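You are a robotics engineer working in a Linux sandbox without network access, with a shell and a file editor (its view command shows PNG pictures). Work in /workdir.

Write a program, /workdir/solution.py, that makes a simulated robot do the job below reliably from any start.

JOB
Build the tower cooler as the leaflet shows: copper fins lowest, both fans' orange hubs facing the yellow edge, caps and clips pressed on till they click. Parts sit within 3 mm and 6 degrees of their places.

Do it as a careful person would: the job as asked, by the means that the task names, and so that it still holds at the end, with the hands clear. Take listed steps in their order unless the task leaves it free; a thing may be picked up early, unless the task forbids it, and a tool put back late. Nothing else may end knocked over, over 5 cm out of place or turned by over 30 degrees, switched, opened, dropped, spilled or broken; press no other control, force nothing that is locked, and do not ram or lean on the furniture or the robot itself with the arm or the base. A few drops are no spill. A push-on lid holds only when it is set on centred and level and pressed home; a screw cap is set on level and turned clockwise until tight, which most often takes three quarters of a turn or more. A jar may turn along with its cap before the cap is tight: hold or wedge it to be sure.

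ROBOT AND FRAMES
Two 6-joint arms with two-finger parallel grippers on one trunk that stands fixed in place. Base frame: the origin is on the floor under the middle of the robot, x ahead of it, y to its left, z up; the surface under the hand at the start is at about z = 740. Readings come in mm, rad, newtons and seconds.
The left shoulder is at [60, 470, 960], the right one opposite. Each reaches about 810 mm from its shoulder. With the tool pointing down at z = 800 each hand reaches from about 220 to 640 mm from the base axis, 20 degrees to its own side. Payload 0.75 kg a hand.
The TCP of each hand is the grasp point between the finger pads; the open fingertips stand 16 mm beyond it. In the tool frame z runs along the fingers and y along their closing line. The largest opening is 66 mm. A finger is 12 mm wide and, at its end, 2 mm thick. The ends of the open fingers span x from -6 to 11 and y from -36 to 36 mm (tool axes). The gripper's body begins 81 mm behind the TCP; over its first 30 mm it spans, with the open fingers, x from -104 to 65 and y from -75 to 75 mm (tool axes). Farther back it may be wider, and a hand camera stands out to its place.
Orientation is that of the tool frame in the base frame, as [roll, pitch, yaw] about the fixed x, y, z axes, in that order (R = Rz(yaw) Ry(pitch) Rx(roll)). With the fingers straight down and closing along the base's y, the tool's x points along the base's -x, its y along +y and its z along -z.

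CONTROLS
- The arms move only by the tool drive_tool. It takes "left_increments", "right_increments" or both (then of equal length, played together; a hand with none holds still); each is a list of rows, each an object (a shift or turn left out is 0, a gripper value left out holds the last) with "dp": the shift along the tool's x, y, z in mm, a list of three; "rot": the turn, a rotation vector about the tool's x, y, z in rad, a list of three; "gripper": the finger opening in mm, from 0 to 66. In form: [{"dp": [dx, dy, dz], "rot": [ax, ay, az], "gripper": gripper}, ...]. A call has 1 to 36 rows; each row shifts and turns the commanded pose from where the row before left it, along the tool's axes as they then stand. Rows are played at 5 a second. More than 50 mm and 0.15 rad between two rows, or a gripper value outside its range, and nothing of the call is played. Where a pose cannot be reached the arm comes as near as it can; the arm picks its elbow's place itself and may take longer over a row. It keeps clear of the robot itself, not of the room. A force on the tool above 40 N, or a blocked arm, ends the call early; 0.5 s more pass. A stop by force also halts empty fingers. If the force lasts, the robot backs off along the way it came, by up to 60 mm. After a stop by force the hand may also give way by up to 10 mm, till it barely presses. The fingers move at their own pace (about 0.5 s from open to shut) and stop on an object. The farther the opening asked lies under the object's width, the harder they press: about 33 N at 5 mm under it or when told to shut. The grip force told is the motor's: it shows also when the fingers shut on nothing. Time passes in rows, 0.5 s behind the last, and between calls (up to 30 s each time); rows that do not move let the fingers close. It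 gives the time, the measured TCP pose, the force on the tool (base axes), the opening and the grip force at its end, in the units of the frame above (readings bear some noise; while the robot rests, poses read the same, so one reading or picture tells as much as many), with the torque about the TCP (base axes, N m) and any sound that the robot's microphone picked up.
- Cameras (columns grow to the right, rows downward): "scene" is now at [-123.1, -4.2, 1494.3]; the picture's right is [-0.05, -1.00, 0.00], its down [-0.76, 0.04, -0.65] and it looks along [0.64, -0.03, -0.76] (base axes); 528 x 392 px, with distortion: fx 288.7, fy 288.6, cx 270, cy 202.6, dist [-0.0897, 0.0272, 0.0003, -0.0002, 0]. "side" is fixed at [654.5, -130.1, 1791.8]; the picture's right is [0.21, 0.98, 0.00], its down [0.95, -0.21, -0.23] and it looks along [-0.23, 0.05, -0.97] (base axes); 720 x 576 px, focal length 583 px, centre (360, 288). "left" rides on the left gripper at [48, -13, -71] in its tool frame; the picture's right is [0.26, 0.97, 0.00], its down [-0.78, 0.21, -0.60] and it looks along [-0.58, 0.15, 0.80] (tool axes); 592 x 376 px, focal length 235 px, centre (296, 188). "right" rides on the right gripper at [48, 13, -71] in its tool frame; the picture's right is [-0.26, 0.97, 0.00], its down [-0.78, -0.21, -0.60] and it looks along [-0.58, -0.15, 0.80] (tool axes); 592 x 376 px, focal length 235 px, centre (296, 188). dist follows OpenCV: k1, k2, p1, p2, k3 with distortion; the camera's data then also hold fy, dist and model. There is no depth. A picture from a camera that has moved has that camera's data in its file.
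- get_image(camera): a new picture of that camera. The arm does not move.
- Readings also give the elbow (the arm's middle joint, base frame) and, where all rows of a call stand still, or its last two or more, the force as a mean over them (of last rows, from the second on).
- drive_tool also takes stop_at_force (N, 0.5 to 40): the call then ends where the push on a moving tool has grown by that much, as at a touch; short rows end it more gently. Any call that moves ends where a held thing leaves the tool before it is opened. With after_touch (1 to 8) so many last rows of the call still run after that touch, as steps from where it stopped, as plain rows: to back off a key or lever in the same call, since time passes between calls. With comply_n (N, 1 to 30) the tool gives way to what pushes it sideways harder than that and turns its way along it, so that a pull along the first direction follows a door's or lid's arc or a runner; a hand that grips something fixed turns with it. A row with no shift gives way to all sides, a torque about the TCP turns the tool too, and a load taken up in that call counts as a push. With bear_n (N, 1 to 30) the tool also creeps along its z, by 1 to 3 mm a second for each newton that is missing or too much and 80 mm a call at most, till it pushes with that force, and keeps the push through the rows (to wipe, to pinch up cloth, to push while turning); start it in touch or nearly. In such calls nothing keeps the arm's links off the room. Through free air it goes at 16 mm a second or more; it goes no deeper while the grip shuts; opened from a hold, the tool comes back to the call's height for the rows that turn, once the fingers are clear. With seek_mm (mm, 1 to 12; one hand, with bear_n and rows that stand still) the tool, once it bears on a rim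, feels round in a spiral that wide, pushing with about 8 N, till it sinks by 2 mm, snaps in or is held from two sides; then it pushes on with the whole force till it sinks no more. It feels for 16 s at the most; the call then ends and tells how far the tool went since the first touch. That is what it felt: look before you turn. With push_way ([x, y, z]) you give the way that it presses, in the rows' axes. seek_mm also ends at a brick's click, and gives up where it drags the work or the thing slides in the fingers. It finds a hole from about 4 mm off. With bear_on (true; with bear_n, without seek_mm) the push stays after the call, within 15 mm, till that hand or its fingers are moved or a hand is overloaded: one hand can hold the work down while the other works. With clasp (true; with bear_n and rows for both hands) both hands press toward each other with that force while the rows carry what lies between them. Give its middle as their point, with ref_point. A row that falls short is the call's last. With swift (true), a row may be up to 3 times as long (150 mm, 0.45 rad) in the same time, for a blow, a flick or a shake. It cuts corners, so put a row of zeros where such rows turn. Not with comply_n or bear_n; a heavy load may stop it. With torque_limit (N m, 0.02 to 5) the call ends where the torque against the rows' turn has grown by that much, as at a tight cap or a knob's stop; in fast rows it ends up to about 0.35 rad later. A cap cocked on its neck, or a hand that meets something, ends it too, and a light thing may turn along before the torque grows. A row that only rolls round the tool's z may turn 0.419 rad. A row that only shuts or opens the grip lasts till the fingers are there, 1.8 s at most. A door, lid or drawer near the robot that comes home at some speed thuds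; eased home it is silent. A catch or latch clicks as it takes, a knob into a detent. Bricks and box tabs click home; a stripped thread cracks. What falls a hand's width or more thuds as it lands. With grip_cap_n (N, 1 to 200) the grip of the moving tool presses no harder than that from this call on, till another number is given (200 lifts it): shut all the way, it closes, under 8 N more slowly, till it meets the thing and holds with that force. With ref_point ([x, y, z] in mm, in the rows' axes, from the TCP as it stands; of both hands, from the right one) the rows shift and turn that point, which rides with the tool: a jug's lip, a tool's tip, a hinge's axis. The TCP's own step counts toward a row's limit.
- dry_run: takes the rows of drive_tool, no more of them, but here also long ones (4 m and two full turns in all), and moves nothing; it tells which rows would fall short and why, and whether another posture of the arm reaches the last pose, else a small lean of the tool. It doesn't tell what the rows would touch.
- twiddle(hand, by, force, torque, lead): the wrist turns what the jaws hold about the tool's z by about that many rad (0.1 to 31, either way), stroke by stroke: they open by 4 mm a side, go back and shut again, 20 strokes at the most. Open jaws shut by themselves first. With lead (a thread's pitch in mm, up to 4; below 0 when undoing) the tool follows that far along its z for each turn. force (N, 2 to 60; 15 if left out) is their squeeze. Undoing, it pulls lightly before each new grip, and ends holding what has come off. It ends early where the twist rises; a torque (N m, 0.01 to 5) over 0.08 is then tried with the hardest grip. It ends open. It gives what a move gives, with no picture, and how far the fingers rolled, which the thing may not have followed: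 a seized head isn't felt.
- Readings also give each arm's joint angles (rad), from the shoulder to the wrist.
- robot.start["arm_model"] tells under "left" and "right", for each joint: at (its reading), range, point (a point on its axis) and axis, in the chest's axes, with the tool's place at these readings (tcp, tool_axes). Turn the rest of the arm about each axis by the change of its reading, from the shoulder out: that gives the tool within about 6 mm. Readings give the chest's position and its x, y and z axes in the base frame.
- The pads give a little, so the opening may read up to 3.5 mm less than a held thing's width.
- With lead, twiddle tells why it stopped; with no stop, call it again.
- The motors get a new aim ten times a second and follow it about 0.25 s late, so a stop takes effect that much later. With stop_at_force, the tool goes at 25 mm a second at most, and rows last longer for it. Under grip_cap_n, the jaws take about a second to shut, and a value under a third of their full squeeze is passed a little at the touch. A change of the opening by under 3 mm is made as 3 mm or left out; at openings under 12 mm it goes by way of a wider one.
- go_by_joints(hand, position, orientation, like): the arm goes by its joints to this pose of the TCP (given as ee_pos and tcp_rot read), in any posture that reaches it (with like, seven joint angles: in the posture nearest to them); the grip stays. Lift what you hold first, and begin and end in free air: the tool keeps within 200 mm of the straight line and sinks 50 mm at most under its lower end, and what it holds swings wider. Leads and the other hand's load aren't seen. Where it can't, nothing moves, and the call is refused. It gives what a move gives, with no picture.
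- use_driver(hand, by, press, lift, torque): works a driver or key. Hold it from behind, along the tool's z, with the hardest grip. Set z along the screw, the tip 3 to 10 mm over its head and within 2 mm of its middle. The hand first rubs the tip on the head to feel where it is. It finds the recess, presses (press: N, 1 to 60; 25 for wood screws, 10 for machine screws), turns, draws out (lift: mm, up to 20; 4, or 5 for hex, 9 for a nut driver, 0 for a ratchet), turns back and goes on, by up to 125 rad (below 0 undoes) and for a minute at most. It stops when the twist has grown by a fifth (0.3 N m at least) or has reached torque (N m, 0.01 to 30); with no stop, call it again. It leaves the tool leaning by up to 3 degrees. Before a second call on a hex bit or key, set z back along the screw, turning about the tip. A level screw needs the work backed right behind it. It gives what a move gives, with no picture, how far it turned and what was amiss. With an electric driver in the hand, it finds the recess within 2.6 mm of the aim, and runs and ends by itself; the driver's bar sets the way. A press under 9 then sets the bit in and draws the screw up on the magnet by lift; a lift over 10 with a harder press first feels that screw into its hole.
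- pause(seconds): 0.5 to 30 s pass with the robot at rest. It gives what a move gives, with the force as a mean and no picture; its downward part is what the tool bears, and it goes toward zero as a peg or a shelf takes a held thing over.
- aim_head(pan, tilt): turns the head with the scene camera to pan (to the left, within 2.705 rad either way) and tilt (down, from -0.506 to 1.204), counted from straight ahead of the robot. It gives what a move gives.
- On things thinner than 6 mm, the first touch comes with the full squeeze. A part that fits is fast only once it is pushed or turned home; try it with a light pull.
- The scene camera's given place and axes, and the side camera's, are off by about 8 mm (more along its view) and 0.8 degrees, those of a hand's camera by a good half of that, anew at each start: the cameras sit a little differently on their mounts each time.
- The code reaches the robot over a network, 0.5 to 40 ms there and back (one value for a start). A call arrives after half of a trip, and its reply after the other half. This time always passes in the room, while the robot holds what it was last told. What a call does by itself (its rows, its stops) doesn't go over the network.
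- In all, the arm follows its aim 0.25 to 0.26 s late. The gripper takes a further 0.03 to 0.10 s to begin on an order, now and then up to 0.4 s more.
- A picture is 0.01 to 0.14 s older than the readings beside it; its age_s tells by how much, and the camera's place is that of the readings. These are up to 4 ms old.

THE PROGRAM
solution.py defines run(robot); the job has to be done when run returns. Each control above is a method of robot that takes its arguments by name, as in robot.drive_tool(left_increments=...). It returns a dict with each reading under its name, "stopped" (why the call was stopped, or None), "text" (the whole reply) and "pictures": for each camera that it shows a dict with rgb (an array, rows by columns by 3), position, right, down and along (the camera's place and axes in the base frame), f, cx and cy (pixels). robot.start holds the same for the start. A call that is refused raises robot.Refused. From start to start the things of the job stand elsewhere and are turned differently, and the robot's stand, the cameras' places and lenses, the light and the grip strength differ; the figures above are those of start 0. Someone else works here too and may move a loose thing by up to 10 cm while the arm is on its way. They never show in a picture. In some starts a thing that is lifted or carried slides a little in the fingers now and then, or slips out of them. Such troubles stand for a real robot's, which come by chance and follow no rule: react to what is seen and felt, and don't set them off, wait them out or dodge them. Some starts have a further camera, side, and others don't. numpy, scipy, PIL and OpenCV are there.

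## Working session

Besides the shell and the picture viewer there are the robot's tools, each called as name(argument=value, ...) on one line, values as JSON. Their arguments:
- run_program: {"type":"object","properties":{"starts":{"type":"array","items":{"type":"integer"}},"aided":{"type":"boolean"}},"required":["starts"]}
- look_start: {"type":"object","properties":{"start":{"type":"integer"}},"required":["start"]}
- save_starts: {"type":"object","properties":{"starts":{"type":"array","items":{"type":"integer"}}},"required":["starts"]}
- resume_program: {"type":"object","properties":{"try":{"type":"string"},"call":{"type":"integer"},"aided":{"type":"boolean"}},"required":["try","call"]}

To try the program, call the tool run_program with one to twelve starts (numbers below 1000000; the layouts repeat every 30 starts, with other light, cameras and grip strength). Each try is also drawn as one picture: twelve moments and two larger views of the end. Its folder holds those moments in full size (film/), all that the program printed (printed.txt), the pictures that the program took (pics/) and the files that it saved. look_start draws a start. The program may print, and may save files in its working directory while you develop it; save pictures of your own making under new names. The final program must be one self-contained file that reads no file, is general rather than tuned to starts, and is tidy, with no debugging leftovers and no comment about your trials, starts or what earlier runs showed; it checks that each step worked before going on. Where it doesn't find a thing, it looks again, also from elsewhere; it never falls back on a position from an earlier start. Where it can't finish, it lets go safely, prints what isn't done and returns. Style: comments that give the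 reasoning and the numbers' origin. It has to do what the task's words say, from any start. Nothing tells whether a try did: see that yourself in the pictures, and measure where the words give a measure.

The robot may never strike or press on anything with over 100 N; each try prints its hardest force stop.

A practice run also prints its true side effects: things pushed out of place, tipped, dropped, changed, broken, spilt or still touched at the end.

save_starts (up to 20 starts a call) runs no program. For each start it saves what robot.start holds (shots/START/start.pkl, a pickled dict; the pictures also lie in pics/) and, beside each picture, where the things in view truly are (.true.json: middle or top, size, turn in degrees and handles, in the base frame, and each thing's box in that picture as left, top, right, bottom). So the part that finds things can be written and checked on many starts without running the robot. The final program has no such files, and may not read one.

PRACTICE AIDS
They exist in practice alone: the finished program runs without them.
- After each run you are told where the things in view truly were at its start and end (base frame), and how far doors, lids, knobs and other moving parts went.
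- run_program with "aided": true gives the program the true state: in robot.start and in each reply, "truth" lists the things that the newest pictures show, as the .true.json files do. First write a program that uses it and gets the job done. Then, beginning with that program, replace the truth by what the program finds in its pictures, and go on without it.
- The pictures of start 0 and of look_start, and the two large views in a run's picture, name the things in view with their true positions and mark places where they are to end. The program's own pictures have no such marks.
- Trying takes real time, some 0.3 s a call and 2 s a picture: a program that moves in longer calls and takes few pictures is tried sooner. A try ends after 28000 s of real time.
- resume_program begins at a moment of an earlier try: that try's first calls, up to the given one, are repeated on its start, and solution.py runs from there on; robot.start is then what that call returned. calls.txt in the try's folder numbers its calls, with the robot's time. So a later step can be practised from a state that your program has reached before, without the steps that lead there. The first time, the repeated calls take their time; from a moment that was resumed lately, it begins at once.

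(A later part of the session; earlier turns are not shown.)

resume_program(try="085_start343", call=669, aided=true)

```text
start 343: the program ran to its end; ended at 983 s after 2 calls; force stops 0; side effects: cool clip0 is still touched; picture: runs/088_start343/film.png
truly, at the start (base frame, mm): cooler core middle [434.0, 51.0, 796.0], turned -81.0 degrees; fan cradle middle [575.0, 3.0, 751.0], turned 1.0 degrees; copper fin pack middle [382.0, 219.0, 759.0], turned -91.0 degrees; copper fin pack middle [458.0, 326.0, 759.0], turned -91.0 degrees; aluminium fin pack middle [308.0, 328.0, 759.0], turned -91.0 degrees; aluminium fin pack middle [457.0, 218.0, 759.0], turned -91.0 degrees; aluminium fin pack middle [307.0, 220.0, 759.0], turned -91.0 degrees; aluminium fin pack middle [383.0, 327.0, 759.0], turned -91.0 degrees; top cover middle [278.0, 108.0, 744.0], turned -169.0 degrees; cooler fan middle [461.0, -95.0, 780.0], turned 57.0 degrees; cooler fan middle [584.0, -325.0, 780.0], turned 76.0 degrees; pipe cap middle [254.0, -264.0, 746.0], turned -22.0 degrees; pipe cap middle [286.0, -262.0, 746.0], turned -131.0 degrees; pipe cap middle [326.0, 51.0, 746.0], turned -102.0 degrees; pipe cap middle [352.0, -295.0, 754.0], turned -93.0 degrees; fan clip middle [335.0, -104.0, 746.0], turned 154.0 degrees
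truly, at the end (base frame, mm): cooler core middle [331.0, 8.0, 796.0], turned -85.0 degrees; fan cradle middle [330.0, 8.0, 779.0], turned -85.0 degrees; copper fin pack middle [330.0, 8.0, 788.0], turned -85.0 degrees; copper fin pack middle [330.0, 8.0, 797.0], turned -85.0 degrees; aluminium fin pack middle [330.0, 8.0, 822.0], turned -85.0 degrees; aluminium fin pack middle [330.0, 8.0, 814.0], turned -85.0 degrees; aluminium fin pack middle [330.0, 8.0, 830.0], turned -85.0 degrees; top cover middle [330.0, 8.0, 839.0], turned 95.0 degrees; cooler fan middle [365.0, 11.0, 817.0], turned -85.0 degrees; cooler fan middle [295.0, 5.0, 817.0], turned -85.0 degrees; pipe cap middle [320.0, -10.0, 850.0], turned -2.0 degrees; pipe cap middle [341.0, 26.0, 850.0], turned -111.0 degrees; pipe cap middle [317.0, 24.0, 850.0], turned -57.0 degrees; fan clip middle [330.0, -27.0, 863.0], turned -85.0 degrees; fan clip middle [327.0, 42.0, 856.0], turned -84.0 degrees; supply hood middle [360.0, -495.0, 766.0], turned -90.0 degrees
ee_pos: [336.4, -26.2, 878.3]
left_tcp_rot: [3.112, 0.042, -3.096]
left_force: [2.2, -4.7, 16.2]
left_torque: [0.04, 0.14, -0.03]
left_gripper_width: 10.7
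left_grasp_force: 32.3
left_joint angles: [1.08, 0.89, 0.0, 0.763, -0.049, 1.497, 1.129]
left_elbow: [187.9, 231.0, 1103.2]
right_ee_pos: [267.6, -510.1, 958.8]
right_tcp_rot: [3.101, -0.012, 3.128]
right_force: [0.7, -0.6, -0.2]
right_torque: [0.01, 0.01, 0.01]
right_gripper_width: 20.8
right_grasp_force: 0.1
right_joint angles: [-0.225, -0.417, 0.0, 2.328, 0.038, 1.253, -0.225]
right_elbow: [-6.3, -455.0, 1258.0]
left joints allow a turn about the tool's z of: [4.189, -1.92]
chest position: [-0.1, -0.0, 959.9]
chest axes: [[1.0, 0.0, 0.0002], [0.0, 1.0, 0.0], [-0.0002, 0.0, 1.0]]
head pan, tilt: [0.11, 0.899]
left {'name': 'cooler core', 'centre': [331.0, 8.0, 796.0], 'size': [130.0, 110.0, 112.0], 'yaw': -85.0, 'tilt': 0, 'foot_top_z': [740.0, 852.0]}
left {'name': 'fan cradle', 'centre': [330.0, 8.0, 779.0], 'size': [88.0, 102.0, 22.0], 'yaw': -85.0, 'tilt': 0, 'foot_top_z': [768.0, 790.0]}
left {'name': 'cooler fan', 'centre': [365.0, 11.0, 817.0], 'size': [80.0, 25.0, 80.0], 'yaw': -85.0, 'tilt': 0, 'foot_top_z': [777.0, 858.0]}
left {'name': 'cooler fan', 'centre': [295.0, 5.0, 817.0], 'size': [80.0, 25.0, 80.0], 'yaw': -85.0, 'tilt': 0, 'foot_top_z': [777.0, 857.0]}
left {'name': 'fan clip', 'centre': [330.0, -27.0, 863.0], 'size': [12.0, 103.0, 24.0], 'yaw': -85.0, 'tilt': 10, 'foot_top_z': [842.0, 884.0]}
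left {'name': 'fan clip', 'centre': [327.0, 42.0, 856.0], 'size': [12.0, 103.0, 24.0], 'yaw': -84.0, 'tilt': 0, 'foot_top_z': [844.0, 868.0]}
scene {'name': 'cooler core', 'centre': [331.0, 8.0, 796.0], 'size': [130.0, 110.0, 112.0], 'yaw': -85.0, 'tilt': 0, 'foot_top_z': [740.0, 852.0]}
scene {'name': 'fan cradle', 'centre': [330.0, 8.0, 779.0], 'size': [88.0, 102.0, 22.0], 'yaw': -85.0, 'tilt': 0, 'foot_top_z': [768.0, 790.0]}
scene {'name': 'cooler fan', 'centre': [365.0, 11.0, 817.0], 'size': [80.0, 25.0, 80.0], 'yaw': -85.0, 'tilt': 0, 'foot_top_z': [777.0, 858.0]}
scene {'name': 'cooler fan', 'centre': [295.0, 5.0, 817.0], 'size': [80.0, 25.0, 80.0], 'yaw': -85.0, 'tilt': 0, 'foot_top_z': [777.0, 857.0]}
scene {'name': 'fan clip', 'centre': [330.0, -27.0, 863.0], 'size': [12.0, 103.0, 24.0], 'yaw': -85.0, 'tilt': 10, 'foot_top_z': [842.0, 884.0]}
scene {'name': 'fan clip', 'centre': [327.0, 42.0, 856.0], 'size': [12.0, 103.0, 24.0], 'yaw': -84.0, 'tilt': 0, 'foot_top_z': [844.0, 868.0]}
```

```bash
cd /workdir && sed -n 1,194p src/i_plan.py | cut -c1-200 | grep -v "^ *print"
```

```text
# ======================================================================================
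# Planning: which hand takes a part, and how.  An upright tool is best.  Swinging the tips
# outward (pitch) gains up to 150 mm of reach; a grip askew turns the part as the fingers shut.
# ======================================================================================
TIP_HALF_WIDTH = 5.0
GENTLE = (0, 8, 15, 22, -10, -20)                       # degrees of pitch for putting a part on
ANY_PITCH = GENTLE + (29, 35, 40, 45, 50, 55, -30, -40)
STEEP = (45, 40, -40)                                   # the most that keeps the hand's body off the mat
ROLL = np.arange(0, 64, 9) * DEG                        # so far the hand turns with a part that it rolls up,
TIP_UP = np.array([73, 83, 93]) * DEG                   # and then it only draws the part's top along
Way = collections.namedtuple("Way", "cost part arm grip goal blockers")


class Hold:
    """A place to pinch a part: a frame with the fingertips at its origin, the closing line along
    y and the hand along z.  Only a `true` hold is good enough for putting the part on."""

    def __init__(self, frame, width, cost=0.0, skews=(0,), true=False, spare=14.0, beyond=0.0, circular=False):
        self.frame, self.width, self.cost, self.skews, self.true = frame, width, cost, skews, true
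        self.spare = spare          # how much wider the fingers open
        self.beyond = beyond        # how far pitched tips pass the place
        self.circular = circular    # whether every skew is as good as none


OVER_BAR = Hold(shift(z=17.5) @ turn(z=90 * DEG), 10, true=True)      # a clip from above


def holds(part):
    askew, lying = (0, 12, -12, 24, -24, 34, -34), turn(y=-90 * DEG)
    if part.kind == "core":     # low down, or a pull would tip it: the copper block, a tab, a pair of rods or one rod
        found = [Hold(shift(x, 0, z), 39, abs(x) / 3, spare=16) for x, z in ((0, 23), (12, 22), (-12, 22), (22, 21), (-22, 21), (30, 21), (-30, 21))]
        found += [Hold(shift(x, 0, 17.5), 23.6, 20, spare=16) for x in (-53, 53)]
        found += [Hold(shift(0, y, 36) @ turn(z=90 * DEG), 40, 20, spare=10, beyond=5) for y in (-12, 12)]
        return found + [Hold(shift(x, y, 34) @ turn(z=np.arctan2(y, x) + a * DEG), 6, 25, spare=9, beyond=5)
                        for x, y in PIPES + POSTS for a in (-70, -50, -25, 0, 25, 50, 70)]
    if part.kind == "fan":
        return [Hold(shift(x, 0, 72), 25, abs(x), askew + (46, -46), x == 0, 20) for x in (0, 15, -15, 28, -28)]
    if part.kind == "cap":      # one on its side may lie against something, so it can be taken off its middle or by its ends
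        return {0: [Hold(shift(z=4), 12, 0, range(-90, 90, 15), True, circular=True)],
                90: [Hold(shift(4.8, 0, 6) @ lying, 12, beyond=1.5)]
                + [Hold(shift(4.8, 0, z) @ lying, 12, 12, spare=8) for z in (2.5, 9.5)]
                + [Hold(shift(4.8, y, 6) @ lying @ turn(z=90 * DEG), 12.3, 20, spare=8) for y in (-3, 3)],
                180: [Hold(shift(z=8.3) @ turn(y=np.pi), 12, 0, range(0, 360, 20), circular=True)]}[tilt_of(part.pose)]
    if part.kind == "clip":
        if tilt_of(part.pose) == 0:
            return [OVER_BAR]
        across = lying @ turn(z=90 * DEG)       # the bar beside the socket, the bar with the socket, or the socket
        return ([Hold(shift(3, y, 19.35) @ across, 9.3, 5 + abs(abs(y) - 33), askew + (46, -46), True) for y in (-33, 33, -27, 27, -39, 39, -21, 21)]
                + [Hold(shift(3, 0, 12) @ across, 24, 0, askew[:3]), Hold(shift(3, 0, 6) @ lying, 12, 25, askew[:5]),
                   Hold(shift(2, 0, 2) @ lying, 12, 35, askew[:5])])
    floor = POCKET_FLOOR if part.kind == "cradle" else 0.0
    found = [Hold(shift(x, 0, floor + 2), 44.1, abs(x), askew, abs(x) < 20) for x in (0, 12, -12, 27, -27)]
    if part.kind == "cradle":   # or one of its walls
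        found += [Hold(shift(0, y, floor + 3), 3, 45, askew + (46, -46)) for y in (-49.5, 49.5)]
        found += [Hold(shift(x, y, floor + 3) @ turn(z=90 * DEG), 3.6, 55, askew[:3]) for x in (-42.3, 42.3) for y in (-35, 35)]
    return found


class Grip:
    """A hold with a turn of the hand.  `tool` is the hand's pose in the part's frame as the
    fingers shut, and `held` the part's pose in the tool frame afterwards."""

    def __init__(self, hold, flip, pitch=0.0, skew=0.0):
        self.hold, self.pitch, self.skew = hold, pitch, 0.0 if hold.circular else skew
        frame = hold.frame @ shift(hold.beyond * np.sign(pitch) * np.cos(flip), 0, TIP_HALF_WIDTH * abs(np.sin(pitch)))
        self.tool = frame @ pointing_down(flip + skew, pitch) @ shift(*-TIP)
        self.held = inv(frame @ pointing_down(flip, pitch) @ shift(*-TIP))
        self.opening = min(WIDEST, hold.width / np.cos(self.skew) + 2 * TIP_HALF_WIDTH * abs(np.tan(self.skew)) + hold.spare)


def grips(part, pitches, true):
    """(cost, grip), cheapest first."""
    options = [(hold.cost + abs(pitch) * (1 + (pitch < 0) / 4) + 1.5 * abs(skew) * (not hold.circular), hold, flip, pitch, skew)
               for hold in holds(part) if hold.true or not true
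               for skew in hold.skews if hold.circular or not true or abs(skew) <= 12
               for flip in (0, np.pi) for pitch in pitches]
    options.sort(key=lambda option: option[0])
    return ((cost, Grip(hold, flip, pitch * DEG, skew * DEG)) for cost, hold, flip, pitch, skew in options)


def posture_cost(arm, T):
    """A stretched arm or a wrist near its stops leaves little room for corrections."""
    q = arm.joints_for(T)
    return max(0.0, arm.stretch(T) - REACH + 25) / 3 + 2 * abs(q[5]) + 10 * max(0.0, abs(q[5]) - 2.3) + 3 * abs(q[3])


def can_work(arm, T, rise):
    """Whether the hand gets to a pose and straight up from it."""
    return arm.reaches(T, 6) and arm.reaches(shift(z=rise) @ T, 4) and abs(arm.joints_for(T)[5] - arm.joints_for(shift(z=rise) @ T)[5]) < 1


def ground_points(kind, pose):
    """Points about 12 mm apart under a part that lies square to the axes."""
    corners = corners_of(kind, pose)
    return lattice(*(np.linspace(a, b, int((b - a) / 12) + 2) for a, b in zip(corners.min(0)[:2], corners.max(0)[:2])), 0)


def half_size(kind, pose):
    """A level frame on the mat under a part's middle, and the part's half length and half width in it."""
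    frame = shift(*centre_of(kind, pose)[:2], TABLE) @ turn(z=heading(pose, level_axis(pose)))
    return frame, np.abs(carry(inv(frame), corners_of(kind, pose))).max(0) * (1, 1, 0)


def pushed(kind, pose, point, stroke):
    """Where a part ends if a point of it is pushed along.  The friction under it is taken to act
    on a ring at the mean distance of its underside from its middle."""
    frame, half = half_size(kind, pose)
    centre, spread, move = frame[:3, 3], half @ half / 3.5, np.eye(4)
    for _ in range(8):
        pivot = carry(move, centre)
        lever = np.cross(UP, carry(move, point) - pivot)
        spin = lever @ stroke / 8 / (spread + lever @ lever)
        move = shift(*pivot + stroke / 8 - spin * lever) @ turn(z=spin) @ shift(*-pivot) @ move
    return move @ pose


def lies_on(upper, lower):
    """Whether lifting one part would disturb another.  Between two that only touch, a small
    or a higher one counts as the upper."""
    def rank(part):
        return part.kind in ("cap", "clip"), middle(part)[2]

    if "core" in (upper.kind, lower.kind) or norm(upper.pose[:3, 3] - lower.pose[:3, 3]) > 130 or rank(upper) <= rank(lower):
        return False
    points = carry(upper.pose, SHAPES[upper.kind].edges[:, :3])
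    return any(SHAPES[lower.kind].depth(carry(inv(lower.pose), points - rise * UP)).max() > 0 for rise in (4, 10, 20))


class Planner(Bench):
    def in_the_way(self, T, opening, but=None, margin=2.0, under=()):
        """The parts that the hand would touch on coming down to pose T; None if it would touch the bench
        or (beyond doubt, on a grid this coarse) a prop, or if its body would come low over things that are not known."""
        points, body = carry(T, hand_points(opening)), carry(T, HAND_BODY)
        unknown = ~self.mat[cells(body[body[:, 2] < TABLE + 26])]
        if (points[:, 2].min() < TABLE - 1.5 or self.leeway_of(points) < margin - 5
                or body[:, 2].min() < TABLE + 9 or unknown.sum() > 0.1 * len(unknown)):
            return None
        touched = []
        for part in self.standing(but):
            near = points[(norm(points[:, :2] - part.pose[:2, 3], axis=1) < 95) & (points[:, 2] < CRUISE)]
            near = np.vstack([near + rise * UP for rise in (0, 5, 12)])
            most = 1.0 if part in under else -margin
            if len(near) and (self.shape_of(part).depth(carry(inv(part.pose), near)).max() > most
                              or (part is self.core and rod_depth(inv(part.pose) @ T, opening) > most)):
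                touched.append(part)
        return touched

    def hiding(self, arm, cap, T):
        """The parts that hide a cap from the camera while the hand comes down to pose T."""
        eyes = [(pose @ arm.mount)[:3, 3] for pose in (T @ shift(15, 0, -70), shift(z=20) @ T)]
        return {p for p in self.standing(cap) for eye in eyes if norm((p.pose - cap.pose)[:2, 3]) < 130
                and self.shape_of(p).hides(carry(inv(p.pose), eye), carry(inv(p.pose), middle(cap)[None]), 3)[0]}

    def lying_on(self, part):
        return [p for p in self.loose if p is not part and lies_on(p, part)]

    def picks(self, arm, part, pitches=ANY_PITCH, true=False, limit=14):
        """The arm's cheapest ways to take a part: (cost, grip, parts to clear away first)."""
        found, shape = [], self.shape_of(part)
        if norm(part.pose[:2, 3] - arm.shoulder[:2]) > REACH + HAND:
            return found
        under = [p for p in self.loose if p is not part and lies_on(part, p)] + [self.core] * int(part.pose[2, 3] > TABLE + 20)
        fixed = {self.core, *under, *self.stuck}
        for cost, grip in grips(part, pitches, true):
            T = part.pose @ grip.tool
            if (not can_work(arm, T, 25) or shape.depth(carry(grip.tool, hand_points(grip.opening))).max() > -1.0
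                    or (part is self.core and not clears_rods(grip.tool, grip.opening))):
                continue
            blockers = self.in_the_way(T, grip.opening, part, under=under)
            if blockers is not None and not fixed & set(blockers):
                hiding = self.hiding(arm, part, T) if part.kind == "cap" else set()
                blockers += [p for p in self.loose if p in hiding - fixed and p not in blockers]
                failures = sum(norm(offset(tool, grip.tool) * (1, 1, 1, 20, 20, 20)) < 8 for tool in part.failed)
                crowding = max(10 - self.leeway_of(carry(T, finger_points(grip.opening))), 0)
                found.append((cost + posture_cost(arm, T) + 80 * len(hiding.union(blockers)) + 25 * failures + 8 * crowding, grip, blockers))
                limit -= not (blockers or crowding)
                if not limit:
                    break
        return sorted(found, key=lambda pick: pick[0])

    def best_goal(self, arm, held, width, goals, rise, part=None, bound=np.inf):
        """Of the goals (cost, pose), cheapest first, the best for a part held this way: (cost, pose)."""
        best, tool = (bound, None), inv(held)
        for cost, goal in goals:
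            T = goal @ tool
            if cost >= best[0]:
                break
            if T[2, 2] < -0.55 and can_work(arm, T, rise) and cost + posture_cost(arm, T) < best[0]:
                on_tower = norm((goal - self.core.pose)[:2, 3]) < 45      # where room is tight, but the camera aims the hand
                if self.in_the_way(T, width + 6, part, 0.3 if on_tower else 3) == []:
                    best = cost + posture_cost(arm, T), goal
        return best
```

```bash
cd /workdir && cat exp/logger.py | cut -c1-200; cat exp/e80.py | cut -c1-200; ls runs/086_start343 | tr '\n' ' '
```

```text
# ---------------- dev logger
import pickle, time, traceback
np.set_printoptions(precision=2, suppress=True, linewidth=200)
import builtins
_dbg = open('debug.txt', 'w'); _R = []
def print(*a):
    builtins.print('%4d' % (_R[0].n if _R else 0), *a, file=_dbg, flush=True)
    if not str(a[0]).startswith(('  ', 'route')): builtins.print(_R[0].n if _R else 0, str(' '.join(map(str, a)))[-400:] if 'Traceback' in str(a[0]) else ' '.join(map(str, a))[:90])
class Logged:
    def __init__(s, r): s.r = r; s.start = r.start; s.Refused = r.Refused; s.log = []; s.truth = r.start.get('truth'); s.n = 0; _R.append(s)
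    def __getattr__(s, name):
        f = getattr(s.r, name)
        def call(**kw):
            out = f(**kw); s.n += 1
            e = dict(name=name, kw=kw, out={k: v for k, v in out.items() if k != 'pictures'}, n=s.n)
            if out.get('truth'): s.truth = out['truth']
            for l in out['text'].split('\n'):
                if l.startswith('heard'): print('   ' + l)
            e['out']['pictures'] = {c: {**p, 'rgb': cv2.imencode('.png', np.asarray(p['rgb']))[1].tobytes()} for c, p in (out.get('pictures') or {}).items() if name == 'get_image'}
            s.log.append(e); return out
        return call
    def save(s): pickle.dump(s.log, open('log.pkl', 'wb'))
NAME={'cooler core':'core','fan cradle':'cradle','copper fin pack':'copper','aluminium fin pack':'aluminium','top cover':'cover','cooler fan':'fan','pipe cap':'cap','fan clip':'clip'}
def save_state(b, n):
    pickle.dump(dict(arms=[{k: getattr(a, k) for k in ('side','shoulder','errors','q','aim','grip','opening','told_mount','mount')} for a in b.arms], sited=b.sited, props=b.props,
                     parts=[(p.kind, p.pose) for p in b.standing()], extra=[(p.rest, p.flat) for p in b.standing()], lost=[(p.kind, p.pose) for p in b.lost], mat=b.mat, built=b.built), open('state_%d.
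def load_state(r, run, start, n):
    import glob
    d = pickle.load(open(glob.glob('/workdir/runs/%03d_start%d/state_%d.pkl' % (run, start, n))[0], 'rb'))
    real = Arm.__init__
    def fake(s, robot, side):
        s.grip = 0; s.__dict__.update(next(a for a in d['arms'] if a['side'] == side)); s.robot = robot; s.load = s.taken = s.grasp = s.held = s.hold = s.picture = None; s.clicked = False
    Arm.__init__ = fake; b = Builder(r); Arm.__init__ = real
    parts = [Stay(k, T) for k, T in d['parts']]; b.core = next(p for p in parts if p.kind == 'core'); b.loose = [p for p in parts if p.kind != 'core']; b.mat = d['mat']
    for p, (h, f) in zip(parts, d.get('extra', ())): p.rest, p.flat = (h if np.ndim(h) else level(p.pose, h) if f else p.pose), f
    b.sited = d.get('sited', True); b.lost = [Stay(k, T) for k, T in d.get('lost', ())]
    for k, T in d['built']: b.add_to_tower(k, T)
    if 'props' in d: b.note_props(d['props'])
    else:
        first = min(int(f.split('_')[-1][:-4]) for f in glob.glob('/workdir/runs/%03d_start%d/state_*.pkl' % (run, start)))
        if n == first: b.find_props()
        else: b.note_props(load_state(None, run, start, first).props & ~broad(b.mat))
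    if r is not None: r.n = n
    return b
def tru(r, kind): return [(t['centre'], t['yaw'], t['tilt'], t['foot_top_z']) for t in r.truth if NAME.get(t['name']) == kind]
def job(r, b, upto=16, survey=True):
    t = time.process_time()
    try:
        if survey: b.survey(); print('  survey', len(b.loose), [p.kind for p in b.lost])
        for k, (kind, seat) in list(enumerate(STEPS))[len(b.built):upto]:
            print('  STEP', k, kind); save_state(b, r.n); b.do_step(k, kind, seat)
    except Failure as e: print('FAIL', e)
    except Exception: print(traceback.format_exc())
    save_state(b, r.n)
    try:
        b.withdraw(); b.unload(); a = b.nearest_arm(b.core.pose[:3, 3])
        for yaw in (0.9, -0.9): b.view(a, b.core.pose[:3, 3] + 70 * UP, 230, yaw)
        b.stand_back(); r.get_image(camera='scene')
    except Exception: print(traceback.format_exc())
    print('built %d cpu %.0f' % (len(b.built), time.process_time() - t)); r.save()
def resync(b, run, start, n0, n1):
    """bring the arms' aims from the state at call n0 to call n1, by replaying the rows"""
    import glob
    L = pickle.load(open(glob.glob('/workdir/runs/%03d_start%d/log.pkl' % (run, start))[0], 'rb'))
    for arm in b.arms:
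        T = arm.chain(arm.aim)[-1]
        for e in L:
            if n0 < e['n'] <= n1 and e['name'] == 'drive_tool':
                for row in e['kw'].get(arm.side + '_increments', ()):
                    T = T @ step(np.r_[row['dp'], row['rot']]); arm.grip = row.get('gripper', arm.grip)
                last = e['out']
        arm.aim = arm.inverse(T); arm.read(last)
def run(robot):
    r=Logged(robot); import glob
    n0=max(n for n in [int(f.split('_')[-1][:-4]) for f in glob.glob('/workdir/runs/042_start16/state_*.pkl')] if n<=700)
    b=load_state(r,42,16,n0); resync(b,42,16,n0,702); r.n=702
    part=[p for p in b.loose if p.kind=='fan'][0]; b.take_away(part); part.pose=shift(480,78,884); b.lost.append(part)
    job(r,b,14,survey=False)
calls.txt debug.txt film film.png log.pkl pics printed.txt solution.py state_235.pkl state_266.pkl state_298.pkl state_320.pkl state_344.pkl state_365.pkl state_389.pkl state_414.pkl state_440.pkl state_464.pkl state_486.pkl state_507.pkl state_54.pkl state_552.pkl state_697.pkl state_740.pkl state_781.pkl 
```

```bash
cd /workdir && sed -n 130,355p src/h_bench.py | cut -c1-200 | grep -v "^ *print"; grep -n "awkward" src/g_world.py src/c_parts.py | head; sed -n 225,240p src/j_skills.py | cut -c1-200
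```

```text
        inside, outside = depth_in(self.props), np.minimum(depth_in(~self.props), 99)
        self.leeway = gaussian_filter(np.where(self.props, CELL / 2 - inside, outside - CELL / 2), 0.7)

    def leeway_of(self, points):
        """How far these points keep from the props.  The flat ones are 8 mm high, and a grip may be 2 mm too high."""
        low = points[points[:, 2] < TABLE + 6]
        return map_coordinates(self.leeway, (low - BENCH[0]).T[1::-1] / CELL, order=1, mode="nearest").min(initial=99)

    @property
    def brink(self):
        """The x beyond which nothing bounces off the bench if it is dropped: 130 mm behind the mat's front edge."""
        return BENCH[0, 0] + CELL * np.argmax(self.mat.mean(0) > 0.3) + 130

    def look(self, arm):
        picture = arm.look()
        self.note_mat(picture)
        return picture

    def view(self, arm, target, distance, yaw=None):
        """A picture of a place, or None if the arm cannot get one."""
        pose = arm.viewpoint(np.asarray(target, float), distance, yaw)
        if pose is not None and arm.load is None:
            self.other(arm).park()
            arm.travel(pose, grip=0)
            return arm.look()

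    def nearest_arm(self, place):
        return min(self.arms, key=lambda arm: (arm.load is not None, norm(place - arm.shoulder)))

    def closer_views(self, part, k):
        """Two views from either side of a part; the larger k, the more from the side."""
        place = middle(part)
        arm = self.nearest_arm(place)
        if part.kind == "fan" and k and not part.awkward:       # its faces show best at the wide picture's ends
            outward = np.arctan2(*(place - arm.shoulder)[1::-1])
            return [(arm, place + side * (60 + 30 * k) * part.pose[:3, 1], 250, outward + wrap(heading(part.pose) - outward, np.pi)) for side in (-1, 1)]
        yaws = np.array([-1, 1]) * (0.4 + 0.5 * k)
        if part.kind == "cradle" or part.awkward:       # these fill the picture's clear band from top to bottom
            return [(arm, place + np.sign(yaw) * carry(turn(z=yaw), (0, 60, 0)), 270, yaw) for yaw in yaws]
        return [(arm, place + np.sign(yaw) * 50 * part.pose[:3, level_axis(part.pose)], 260, yaw) for yaw in yaws]

    def wide_views(self, views):
        return [(arm, (x, y, TABLE), 370, yaw) for arm in self.arms[::-1] for x, y, yaw in views[arm.side]]

    # ---- finding everything
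    def survey(self):
        """Look over the whole bench, and again closely at whatever stays doubtful."""
        pictures, sightings = [], []

        def take(views):
            for picture in filter(None, (self.view(*view) for view in views)):
                pictures.append(copy.copy(picture))     # without the large maps that are made next
                sightings.extend(Sighting(picture, kind, fit) for kind, fit in parts_in(picture))
            return believed(reconciled(self.arms, sightings))

        for views in VIEWS:
            parts = take(self.wide_views(views))
            for k in range(3):
                closer = [view for part in parts if part.doubtful for view in self.closer_views(part, k)]
                parts = take(closer) if closer else parts
            if len(parts) == sum(COUNTS.values()) and not any(part.doubtful for part in parts):
                break
        while pictures:
            picture = pictures.pop()
            picture.camera = picture.arm.pose_at(picture.q) @ picture.arm.mount
            self.note_mat(picture)
        for part in parts:
            part.settle()
            if part.kind == "cap" and any(p.kind == "cover" and footprint(p.kind, p.pose)[cells(middle(part))] for p in parts):
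                part.pose = level(part.pose, TABLE + PLATE)
        # What has not been seen is searched for one by one, beginning in the middle of the bench.
        self.lost = [Stay(kind, shift(450, -100, TABLE)) for kind in COUNTS for _ in range(COUNTS[kind] - sum(p.kind == kind for p in parts))]
        self.core = next(part for part in parts + self.lost if part.kind == "core")
        self.loose = [part for part in parts if part is not self.core]
        self.find_props()

    # ---- finding one part again
    def screens_for(self, part):
        """(shape, pose) of what may hide some of a part."""
        return [(self.shape_of(p), p.pose) for p in self.standing(part) if norm(p.pose[:3, 3] - part.pose[:3, 3]) < 160]

    def unaccounted(self, part, pose):
        """Whether what was seen at this pose can be this part: it is not one that is known, or some detail of one."""
        place, (apart, clear) = centre_of(part.kind, pose), (8, 3) if part.kind == "cap" else (14, 0)
        if sum(norm(place - other) < 12 for other in self.dead_ends) > 1:
            return False
        return corners_of(part.kind, pose)[:, 2].min() > TABLE - 20 and all(
            norm(middle(p) - place) > apart if p.kind == part.kind else self.shape_of(p).depth(carry(inv(p.pose), place[None]))[0] < -clear
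            for p in self.standing(part))

    def borne(self, stay):
        """Whether the bench, a prop or a part is under what was seen.  If not, it may be a drawing in the leaflet."""
        corners = corners_of(stay.kind, stay.pose)
        return corners[:, 2].min() < TABLE + 20 or any(
            self.shape_of(p).depth(carry(inv(p.pose), corners)).max() > -15 for p in self.standing())

    def strays(self, picture, part):
        """Sightings of this part's kind, however it lies, that no known part accounts for."""
        kind, others = part.kind, self.standing(part)
        tower = [(self.tower, self.core.pose)] * (part is not self.core)

        def unknown(fit):
            return self.unaccounted(part, fit.pose)

        if kind == "cap":       # a sighting does not tell its height, so the known caps are blanked out
            for pose in [p.pose for p in others if p.kind == kind] + [self.core.pose @ seat for k, seat in self.built if k == kind]:
                picture.blind |= picture.outline(SHAPES[kind], pose, 2)
            fits = sorted(caps_in(picture, tower), key=lambda fit: norm((fit.pose - part.pose)[:2, 3]))
            return [Sighting(picture, kind, fit) for fit in fits]
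        fits = list(filter(unknown, sighted(picture, kind, lies_of(kind)[0])))
        if not any(fit.share > 0.85 for fit in fits):
            # It may lie on the tower; or against or under something, and have no outline on that side.
            on_tower, blanked = BENCH[norm((BENCH - self.core.pose[:3, 3])[:, :2], axis=1) < 75], copy.copy(picture)
            blanked.blind = np.bitwise_or.reduce([picture.blind] + [picture.outline(self.shape_of(p), p.pose, 2) for p in others])
            for view, rise, places in ((picture, 0, BENCH), (picture, 40, on_tower), (picture, 100, on_tower), (blanked, 0, BENCH)):
                for lie in lies_of(kind):
                    fits += filter(unknown, sighted(view, kind, lie._replace(rest=shift(z=rise) @ lie.rest), True, places))
        return [Sighting(picture, kind, fit, tower) for fit in distinct(fits, lambda pose: centre_of(kind, pose))]

    def sight_again(self, picture, part, stay):
        """The sightings of a lost part near where it was last seen: from some sides a clip or a
        cradle looks much the same whichever way up it is."""
        if part.kind == "cap":
            misses = [(norm(picture.project(s.pose[:3, 3]) - picture.project(stay.pose[:3, 3])), s) for s in self.strays(picture, part)]
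            return [s for miss, s in sorted(misses, key=lambda item: item[0])[:1] if miss < 25]

        def fit_from(pose, spread):
            starts = [turned(pose, a * DEG, centre) for a in (-6, 0, 6)]
            fit = picture.find(SHAPES[part.kind], starts, 20, spread, screens, 5)
            return picture.fit(SHAPES[part.kind], fit.pose, spread, screens=screens)

        def fit_turned(x, y):
            fit = fit_from(stay.pose @ shift(*centre) @ turn(x * DEG, y * DEG) @ shift(*-centre), (15, 15, 15, 0.15, 0.15, 0.15))
            square = grounded(part.kind, fit.pose)
            if square is not None:      # that is how most things come to rest, so it is believed if it fits about as well
                other = fit_from(square, prior_in(inv(square)[:3, :3], (15, 15, 2, 0.008, 0.008, 0.15)))
                fit = other if other.share > fit.share - 0.04 else fit
            return fit if convincing(picture, part.kind, fit) and fit.seen > 50 else None

        screens, centre, fits = self.screens_for(stay) if part is not self.core else (), centre_of(part.kind, np.eye(4)), []
        for roll in {"clip": (0, 90, 180, 270), "cradle": (0, 180)}.get(part.kind, (0,)):
            fits += filter(None, [fit_turned(0, roll)])
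            if part.kind not in ("core", "clip") and not any(fit.share > 0.85 and fit.seen > 150 for fit in fits):
                # What leans on something may have been taken for upright, or the other way round.
                leaning = filter(None, (fit_turned(x, roll + y) for x, y in ((30, 0), (-30, 0), (0, 30), (0, -30))))
                fits += sorted(leaning, key=lambda fit: fit.merit)[-1:]
        return [Sighting(picture, part.kind, fit, screens) for fit in fits]

    def examine(self, part, views):
        """Whether further views bear out these (lists of sightings) of a lost part; if so it gets its new pose."""
        stay = consensus(views)
        for k in range(3):
            for picture in filter(None, (self.view(*view) for view in self.closer_views(stay, k))):
                views.append(self.sight_again(picture, part, stay))
                stay = consensus(views)
            if len(stay.sightings) <= k + 1:
                return False
            if not stay.doubtful:
                break
        if stay.doubtful or stay.sunken or not self.borne(stay) or not self.unaccounted(part, stay.pose):
            return False
        stay.settle()
        if part.kind == "cap" and norm(middle(stay) - middle(part)) < 12:       # these views do not tell how it lies
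            stay.pose = shift(*middle(stay) - middle(part)) @ part.pose
        part.pose, part.flat, part.rest = stay.pose, stay.flat, stay.rest
        return True

    def look_for(self, part, views, tried):
        """Whether one of these views shows a lost part.  No place is tried more than twice."""
        for picture in filter(None, (self.view(*view) for view in views)):
            self.note_mat(picture)
            if part is self.core and self.built:        # its colours are covered up by now
                if self.measure(picture, part, 110, range(-40, 41, 10), least=0.6):
                    return True
                continue
            for sighting in self.strays(picture, part):
                if sum(norm(centre_of(part.kind, sighting.pose) - place) < 25 for place in tried) < 2:
                    tried.append(centre_of(part.kind, sighting.pose))
                    if self.examine(part, [[sighting] + self.sight_again(picture, part, Stay(part.kind, sighting.pose))]):
                        return True
        return False

    def look_round(self, part, place):
        """Whether slanting views from all round a place, taken together, show a lost part.
        One picture alone seldom tells how something leans."""
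        views = [(self.nearest_arm(place), place + side * carry(turn(z=yaw), (0, 130, 0)), 320, yaw) for yaw in (0.8, 0, -0.8) for side in (-1, 1)]
        pictures = list(filter(None, (self.view(*view) for view in views)))
        poses = carved(pictures, part.kind, place, [(self.shape_of(p), p.pose) for p in self.standing()]) if pictures else ()
        options = [[self.sight_again(picture, part, Stay(part.kind, pose)) for picture in pictures] for pose in poses]
        options = [(consensus(views), views) for views in options if any(views)]
        options.sort(key=lambda option: -sum(s.merit for s in option[0].sightings))
        return any(self.examine(part, views) for stay, views in options[:3] if len(stay.sightings) > 1 and self.unaccounted(part, stay.pose))

    def find_again(self, part, everywhere=True):
        """Look for a lost part, first around its last place; whether it was found."""
        last, tried = part.pose[:3, 3] * (1, 1, 0) + TABLE * UP, []
        found = (self.look_for(part, [(self.nearest_arm(last), last, 340, yaw) for yaw in (None, 1.0, -1.0)], tried)
                 or everywhere and (part.kind not in ("core", "cap") and self.look_round(part, last)
                                    or self.look_for(part, [view for views in VIEWS for view in self.wide_views(views)], tried)))
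        self.loose += [part] * (found and part is not self.core)
        return found

    # ---- finding one part exactly
    def has_ground(self, cap, pose):
        """Whether a cap could rest at this pose: on the bench, well onto a prop, on a part, or on something beside the mat."""
        place = centre_of("cap", pose)
        grounds = [self.leeway < -3, *(footprint(p.kind, p.pose) for p in self.standing(cap)), ~grown(self.mat, 12)]
        return place[2] < TABLE + 10 or any(ground[cells(place)] for ground in grounds)

    def measure(self, picture, part, reach, turns=(0,), screens=(), least=0.5):
        """Update a part's pose from a picture, if at least this share of its edges is found."""
        screens = list(screens) + self.screens_for(part)
        if part.kind == "cap":
            fits, least = cap_near(picture, part.pose, reach), 0.33     # shiny as it is, its outline is faint in places
            fit = max(fits, key=lambda fit: fit.share + 0.04 * (fit is fits[0]) + 0.2 * self.has_ground(part, fit.pose))
        else:
            start, spread = part.resting(), (10, 10, 1.5, 0.004, 0.004, 0.1) if part.flat else (10, 10, 2.5, 0.025, 0.025, 0.1)
            fit = picture.find(self.shape_of(part), [turned(start, a * DEG) for a in turns], reach, prior_in(inv(start)[:3, :3], spread), screens)
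              "" if part.kind == "cap" else painted(picture, PAINT[part.kind], fit.pose)[:, 0])
        if fit.share > least:
            part.pose = fit.pose
        return fit.share > least
src/g_world.py:73:        return self.evidence < 0.6 or (self.kind == "fan" and abs(self.hub) < 0.3 and not self.awkward)
src/g_world.py:81:    def awkward(self):
            arm.set_grip(58, grip_cap_n=13)
            print("   rolled", arm.opening, arm.reply[arm.side + "_force"], arm.reply[arm.side + "_grasp_force"])
            for stage in (hands[1:2], hands[2:len(ROLL)]):
                arm.move(*(edge @ T for T in stage), press=13)
                print("   rolled", arm.opening, arm.reply[arm.side + "_force"], arm.reply[arm.side + "_grasp_force"], (arm.pose - edge @ stage[-1])[:3, 3])
                if arm.opening < 59:
                    raise Trouble("the fingers slid off the %s" % part.kind)
            arm.move(*(edge @ T for T in hands[len(ROLL):]), pace=6, press=7)
            print("   tipped", (arm.pose - edge @ hands[-1])[:3, 3])
        finally:
            self.lose(part)
            arm.relax()
            arm.set_grip(WIDEST, grip_cap_n=200)
        arm.move(shift(z=8) @ arm.pose, arm.drawn_in(shift(z=8) @ arm.pose @ shift(z=-50)), pace=10)

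    def set_right(self, part):
```

```bash
cd /workdir && sed -n 1,265p src/e_arm.py | cut -c1-190 | grep -v "^ *print" | sed -n 38,265p
```

```text
def pointing_down(yaw, pitch=0.0):
    """The tool's axes when its camera looks toward `yaw` and its tips swing that way by `pitch`."""
    return turn(z=yaw) @ turn(y=np.pi - pitch)


def sag(q):
    """How far the joints hang from their aims under the arm's own weight (measured)."""
    return np.array([0, 6 + 15 * np.sin(q[1] + ELBOW_BEND) + 6 * np.sin(q[1] + q[2]), 8.5, 0, -2, 0]) * 1e-3


class Arm:
    """Poses are true ones: `errors` (six joint zeros, a shift of the shoulder and a misfit of the
    hand, all learnt from pictures) stand between them and the joint readings q."""

    def __init__(self, robot, side):
        self.robot, self.side = robot, side
        self.shoulder = np.array([60.0, 470.0 if side == "left" else -470.0, 960.0])
        self.errors = np.zeros(15)
        self.load = None        # the part in the fingers
        self.grasp = None       # that part's pose in the tool frame
        self.held = None        # the pose that was planned
        self.taken = None       # and the one in which it was taken, or was last seen to have slipped to
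        self.hold = None        # how it is held
        self.picture = None     # the first picture with it
        self.clicked = False    # whether a click was heard since this was last cleared
        self.read(robot.pause(seconds=0.5))
        self.aim, self.grip = self.q - sag(self.q), self.opening     # what the motors were last told
        shots = []
        for opening in (WIDEST, 38, 12):
            self.set_grip(opening)
            shots.append((robot.get_image(camera=side)["pictures"][side], self.opening))
        self.told_mount = inv(self.chain(self.q)[-1]) @ camera_pose(shots[-1][0])
        self.mount = camera_mount(shots, self.told_mount)

    def read(self, reply):
        self.reply = reply
        self.clicked |= bool(re.search("heard:.*(snap|click)", reply["text"]))
        axes = Rotation.from_euler("xyz", reply[self.side + "_tcp_rot"]).as_matrix()
        self.q = self.inverse(pose_from(reply[self.side + "_ee_pos"], axes))
        self.opening = reply[self.side + "_gripper_width"]

    # ---- kinematics
    def chain(self, q):
        """The frames of the six joints and of the tool."""
        waist = shift(*self.shoulder) @ turn(z=q[0])
        shoulder = waist @ turn(y=q[1] + ELBOW_BEND)
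        elbow = shoulder @ shift(z=UPPER_ARM) @ turn(y=q[2] - ELBOW_BEND)
        forearm = elbow @ turn(z=q[3])
        wrist = forearm @ shift(z=FOREARM) @ turn(y=q[4])
        hand = wrist @ turn(z=q[5])
        return waist, shoulder, elbow, forearm, wrist, hand, hand @ shift(z=HAND)

    def inverse(self, T):
        w = T[:3, 3] - HAND * T[:3, 2] - self.shoulder
        d, waist, rise = norm(w), np.arctan2(w[1], w[0]), np.arctan2(np.hypot(w[0], w[1]), w[2])
        upper = rise - np.arccos(np.clip((UPPER_ARM ** 2 + d * d - FOREARM ** 2) / (2 * UPPER_ARM * d), -1, 1))
        fore = rise + np.arccos(np.clip((FOREARM ** 2 + d * d - UPPER_ARM ** 2) / (2 * FOREARM * d), -1, 1))
        M = (turn(z=waist) @ turn(y=fore))[:3, :3].T @ T[:3, :3]
        return np.array([waist, upper - ELBOW_BEND, fore - upper + ELBOW_BEND, np.arctan2(M[1, 2], M[0, 2]),
                         np.arccos(np.clip(M[2, 2], -1, 1)), np.arctan2(M[2, 1], -M[2, 0])])

    def pose_at(self, q):
        return shift(*self.errors[6:9]) @ self.chain(q + self.errors[:6])[-1] @ step(self.errors[9:])

    @property
    def pose(self):
        return self.pose_at(self.q)

    def joints_for(self, T):
        return self.inverse(shift(*-self.errors[6:9]) @ T @ inv(step(self.errors[9:]))) - self.errors[:6]

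    def stretch(self, T):
        """How far the wrist's centre is from the shoulder at this pose."""
        return norm(T[:3, 3] - HAND * T[:3, 2] - self.shoulder - self.errors[6:9])

    def reaches(self, T, spare=0.0):
        """`spare` is kept in hand for corrections: mm of reach, and a hundredth as many rad, or less at the shoulder's long lever."""
        x, _, z = carry(T, TRUNK_LIMITS[:, :3]).T
        if self.stretch(T) > REACH - spare or ((x < TRUNK_LIMITS[:, 3] + spare) & (z < TRUNK_TOP)).any():
            return False
        q, margin = self.joints_for(T), spare / np.array([100, 300, 100, 100, 100, 100])
        return bool((q > JOINT_RANGES[0] + margin).all() and (q < JOINT_RANGES[1] - margin).all())

    def drawn_in(self, T):
        """The pose moved level toward the shoulder as far as is needed to reach it."""
        w = T[:3, 3] - HAND * T[:3, 2] - self.shoulder - self.errors[6:9]
        excess = norm(w[:2]) - np.sqrt(max((REACH - 3) ** 2 - w[2] ** 2, 1.0))
        return shift(*-unit(w[:2]) * max(excess, 0.0)) @ T

    def strain(self, q, force):
        """How far the joints' aims must lead for the fingertips to exert this force."""
        frames = self.chain(q)
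        tips = carry(frames[-1], TIP)
        return np.array([np.cross(tips - T[:3, 3], force) @ T[:3, k] for T, k in zip(frames, JOINT_AXES)]) / STIFFNESS

    # ---- motion
    def drive(self, aims, grip=None, delay=0, **options):
        """Send joint aims as rows, and a new opening after `delay` of them.  A call that ends early
        or falls short leaves the aim unknown."""
        T, rows, firsts = self.chain(self.aim)[-1], [], []
        for q in aims:
            firsts.append(len(rows))
            goal, excess = self.chain(q)[-1], np.inf
            while excess > 1:
                d = offset(T, goal)
                excess = max(norm(d[:3]) / 48, norm(d[3:]) / 0.145, 1)
                d = np.r_[(d[:3] / excess).round(1), (d[3:] / excess).round(3)]     # so that rounding cannot add up
                rows.append({"dp": d[:3].tolist(), "rot": d[3:].tolist()})
                T = T @ step(d)
        if grip is not None:
            rows[firsts[delay]]["gripper"] = self.grip = float(grip)
        self.aim = self.inverse(T)
        for i in range(0, len(rows), 36):
            self.read(self.robot.drive_tool(**{self.side + "_increments": rows[i:i + 36]}, **options))
            if self.reply["stopped"] or "out of reach" in self.reply["text"]:
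                self.aim = self.q - sag(self.q)
                raise Trouble("the %s arm %s" % (self.side, (self.reply["stopped"] or "fell short").split(";")[0]))
        if self.load is not None and not self.holds_on():
            raise Trouble("the %s has left the fingers" % self.load.kind)

    def take(self, part, grip, grasp):
        self.load, self.hold, self.held, self.taken, self.grasp = part, grip.hold, grip.held, grasp, grasp

    def holds_on(self):
        return self.opening > 0.6 * self.hold.width - 1

    def follow(self, path, grip=None, free=True, delay=0, press=0.0, **options):
        """Go through these joint readings, pressing down with so many newtons.  A joint that has to move
        or to press is aimed ahead by its play; any other at the middle of it, where friction holds it still."""
        lead, aims = np.zeros(6), []
        for before, q in zip([self.q] + path, path):
            lead, strain = np.clip(lead + (q - before) / 1e-3, -1, 1), self.strain(q, -press * UP)
            aims.append(q - sag(q) + strain + np.clip(np.rint(lead * 0.7) + strain / 0.01, -1, 1) * PLAY)
        self.drive(aims + [aims[-1]] * (len(aims) > 2), grip, delay, **options)
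        if free:
            # What is left over in free air shows that the robot's aim isn't quite where we take it to be.
            # Low down, a large miss may as well come from touching something.
            miss, most = self.q - path[-1], 0.3 if self.lowest(self.pose) > CRUISE - 50 else 0.03
            self.aim = self.aim + np.clip(miss, -most, most) * np.where(np.abs(miss) > 0.03, 0.9, 0.7 * (np.abs(lead) > 0.7))

    def paced(self, corners, pace):
        """Rows along a chain of joint readings, at most `pace` mm and pace / 320 rad each."""
        corners = np.array(corners)
        poses = [self.chain(q)[-1] for q in corners]
        steps = [max(norm(d[:3]), 320 * norm(d[3:]), 1e-6) for d in map(offset, poses, poses[1:])]
        way = np.r_[0, np.cumsum(steps)]
        n = int(np.ceil(way[-1] / pace))
        speed = np.minimum(1, np.minimum(np.arange(n + 2) + 1, n + 2 - np.arange(n + 2)) / 3) if n > 1 else np.ones(1)
        speed = np.insert(speed, len(speed) // 2, np.ones(max(0, int(np.ceil(way[-1] / pace - speed.sum())))))
        marks = np.cumsum(speed) / speed.sum() * way[-1]
        return list(np.array([np.interp(marks, way, column) for column in corners.T]).T)

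    def straight(self, A, B):
        """Joint readings along the straight way from A to B."""
        d = offset(A, B)
        n = int(max(norm(d[:3]) / 8, norm(d[3:]) / 0.05)) + 1
        return [self.joints_for(self.drawn_in(A @ step(d * k / n))) if k < n else self.joints_for(B) for k in range(1, n + 1)]

    def move(self, *poses, pace=25.0, grip=None, free=True, press=0.0, **options):
        """Go in straight lines through these poses."""
        if not self.reaches(poses[-1], -5):
            raise Trouble("the %s arm cannot reach a pose" % self.side)
        corners = [self.q]
        for A, B in zip((self.pose,) + poses, poses):
            corners += self.straight(A, B)
        if np.abs(np.diff(corners, axis=0)).max() > 0.5:
            raise Trouble("the %s wrist would have to flip" % self.side)
        self.follow(self.paced(corners, pace), grip, free and not press, press=press, **options)

    def set_grip(self, opening, **options):
        self.drive([self.aim] * 4, opening, **options)

    def relax(self):
        """Stop pressing on whatever is touched."""
        self.drive([self.q - sag(self.q)] * 2)

    def lowest(self, T):
        """The height of the lowest point of the hand or its load."""
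        points = hand_points(self.opening)
        if self.load is not None:
            points = np.vstack([points] + [carry(self.grasp, corners) for _, _, corners in SHAPES[self.load.kind].solids])
        return carry(T, points)[:, 2].min()

    def raised(self, T, floor=CRUISE):
        return self.drawn_in(shift(z=max(0.0, floor - self.lowest(T))) @ T)

    def travel(self, T, grip=None, floor=CRUISE):
        """Rise, swing over by the joints (which keeps the wrist inside its range), and come down."""
        if not self.reaches(T, -5):
            raise Trouble("the %s arm cannot reach a pose" % self.side)
        here = self.pose
        start, end = self.raised(here, floor), self.raised(T, floor)
        q0, q1 = self.joints_for(start), self.joints_for(end)
        over = [self.joints_for(self.raised(self.pose_at(q0 + (q1 - q0) * t), floor)) for t in np.linspace(0, 1, 13)[1:]]
        corners = [self.q] + self.straight(here, start) + over + self.straight(end, T)
        path = self.paced(corners, 40.0 if self.load is None else 30.0)
        # The fingers move only when they are clear of everything.
        self.follow(path, grip, delay=next((k for k, q in enumerate(path) if self.lowest(self.pose_at(q)) > floor - 15), 0))

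    def park(self):
        """Fold up beside the work, where the other arm never comes."""
        rest = shift(270, self.shoulder[1] * 1.1, 960) @ pointing_down(0.0)
        if norm(self.pose[:3, 3] - rest[:3, 3]) > 60:
            self.travel(rest)

    # ---- looking
    def look(self):
        data = self.robot.get_image(camera=self.side)["pictures"][self.side]
        self.q = self.inverse(camera_pose(data) @ inv(self.told_mount))
        picture = Picture(data, self.pose @ self.mount)
        picture.blind = picture.outline(finger_shape(self.opening), self.pose, 3)
        picture.arm, picture.q = self, self.q
        return picture

    def viewpoint(self, target, distance, yaw=None, pitch=0.0, floor=CRUISE):
        """A pose that shows `target` in the clear band above the fingers, as nearly as wished."""
        outward = np.arctan2(*(np.asarray(target[:2]) - self.shoulder[:2])[::-1])
        ray = self.mount[:3, :3] @ unit([0.0, -0.46, 1.0])
        for more in np.arange(0, 60, 5) * DEG:
            for share in (1.0, 0.6, 0.3, 0.0):
                T = pointing_down(outward + share * wrap((outward if yaw is None else yaw) - outward), pitch + more)
                sight = T[:3, :3] @ ray
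                T[:3, 3] = target - distance * sight - T[:3, :3] @ self.mount[:3, 3]
                T[:3, 3] += sight * max(0.0, floor - self.lowest(T)) / sight[2]
                if self.reaches(T, 3):
                    return T
        return None
```

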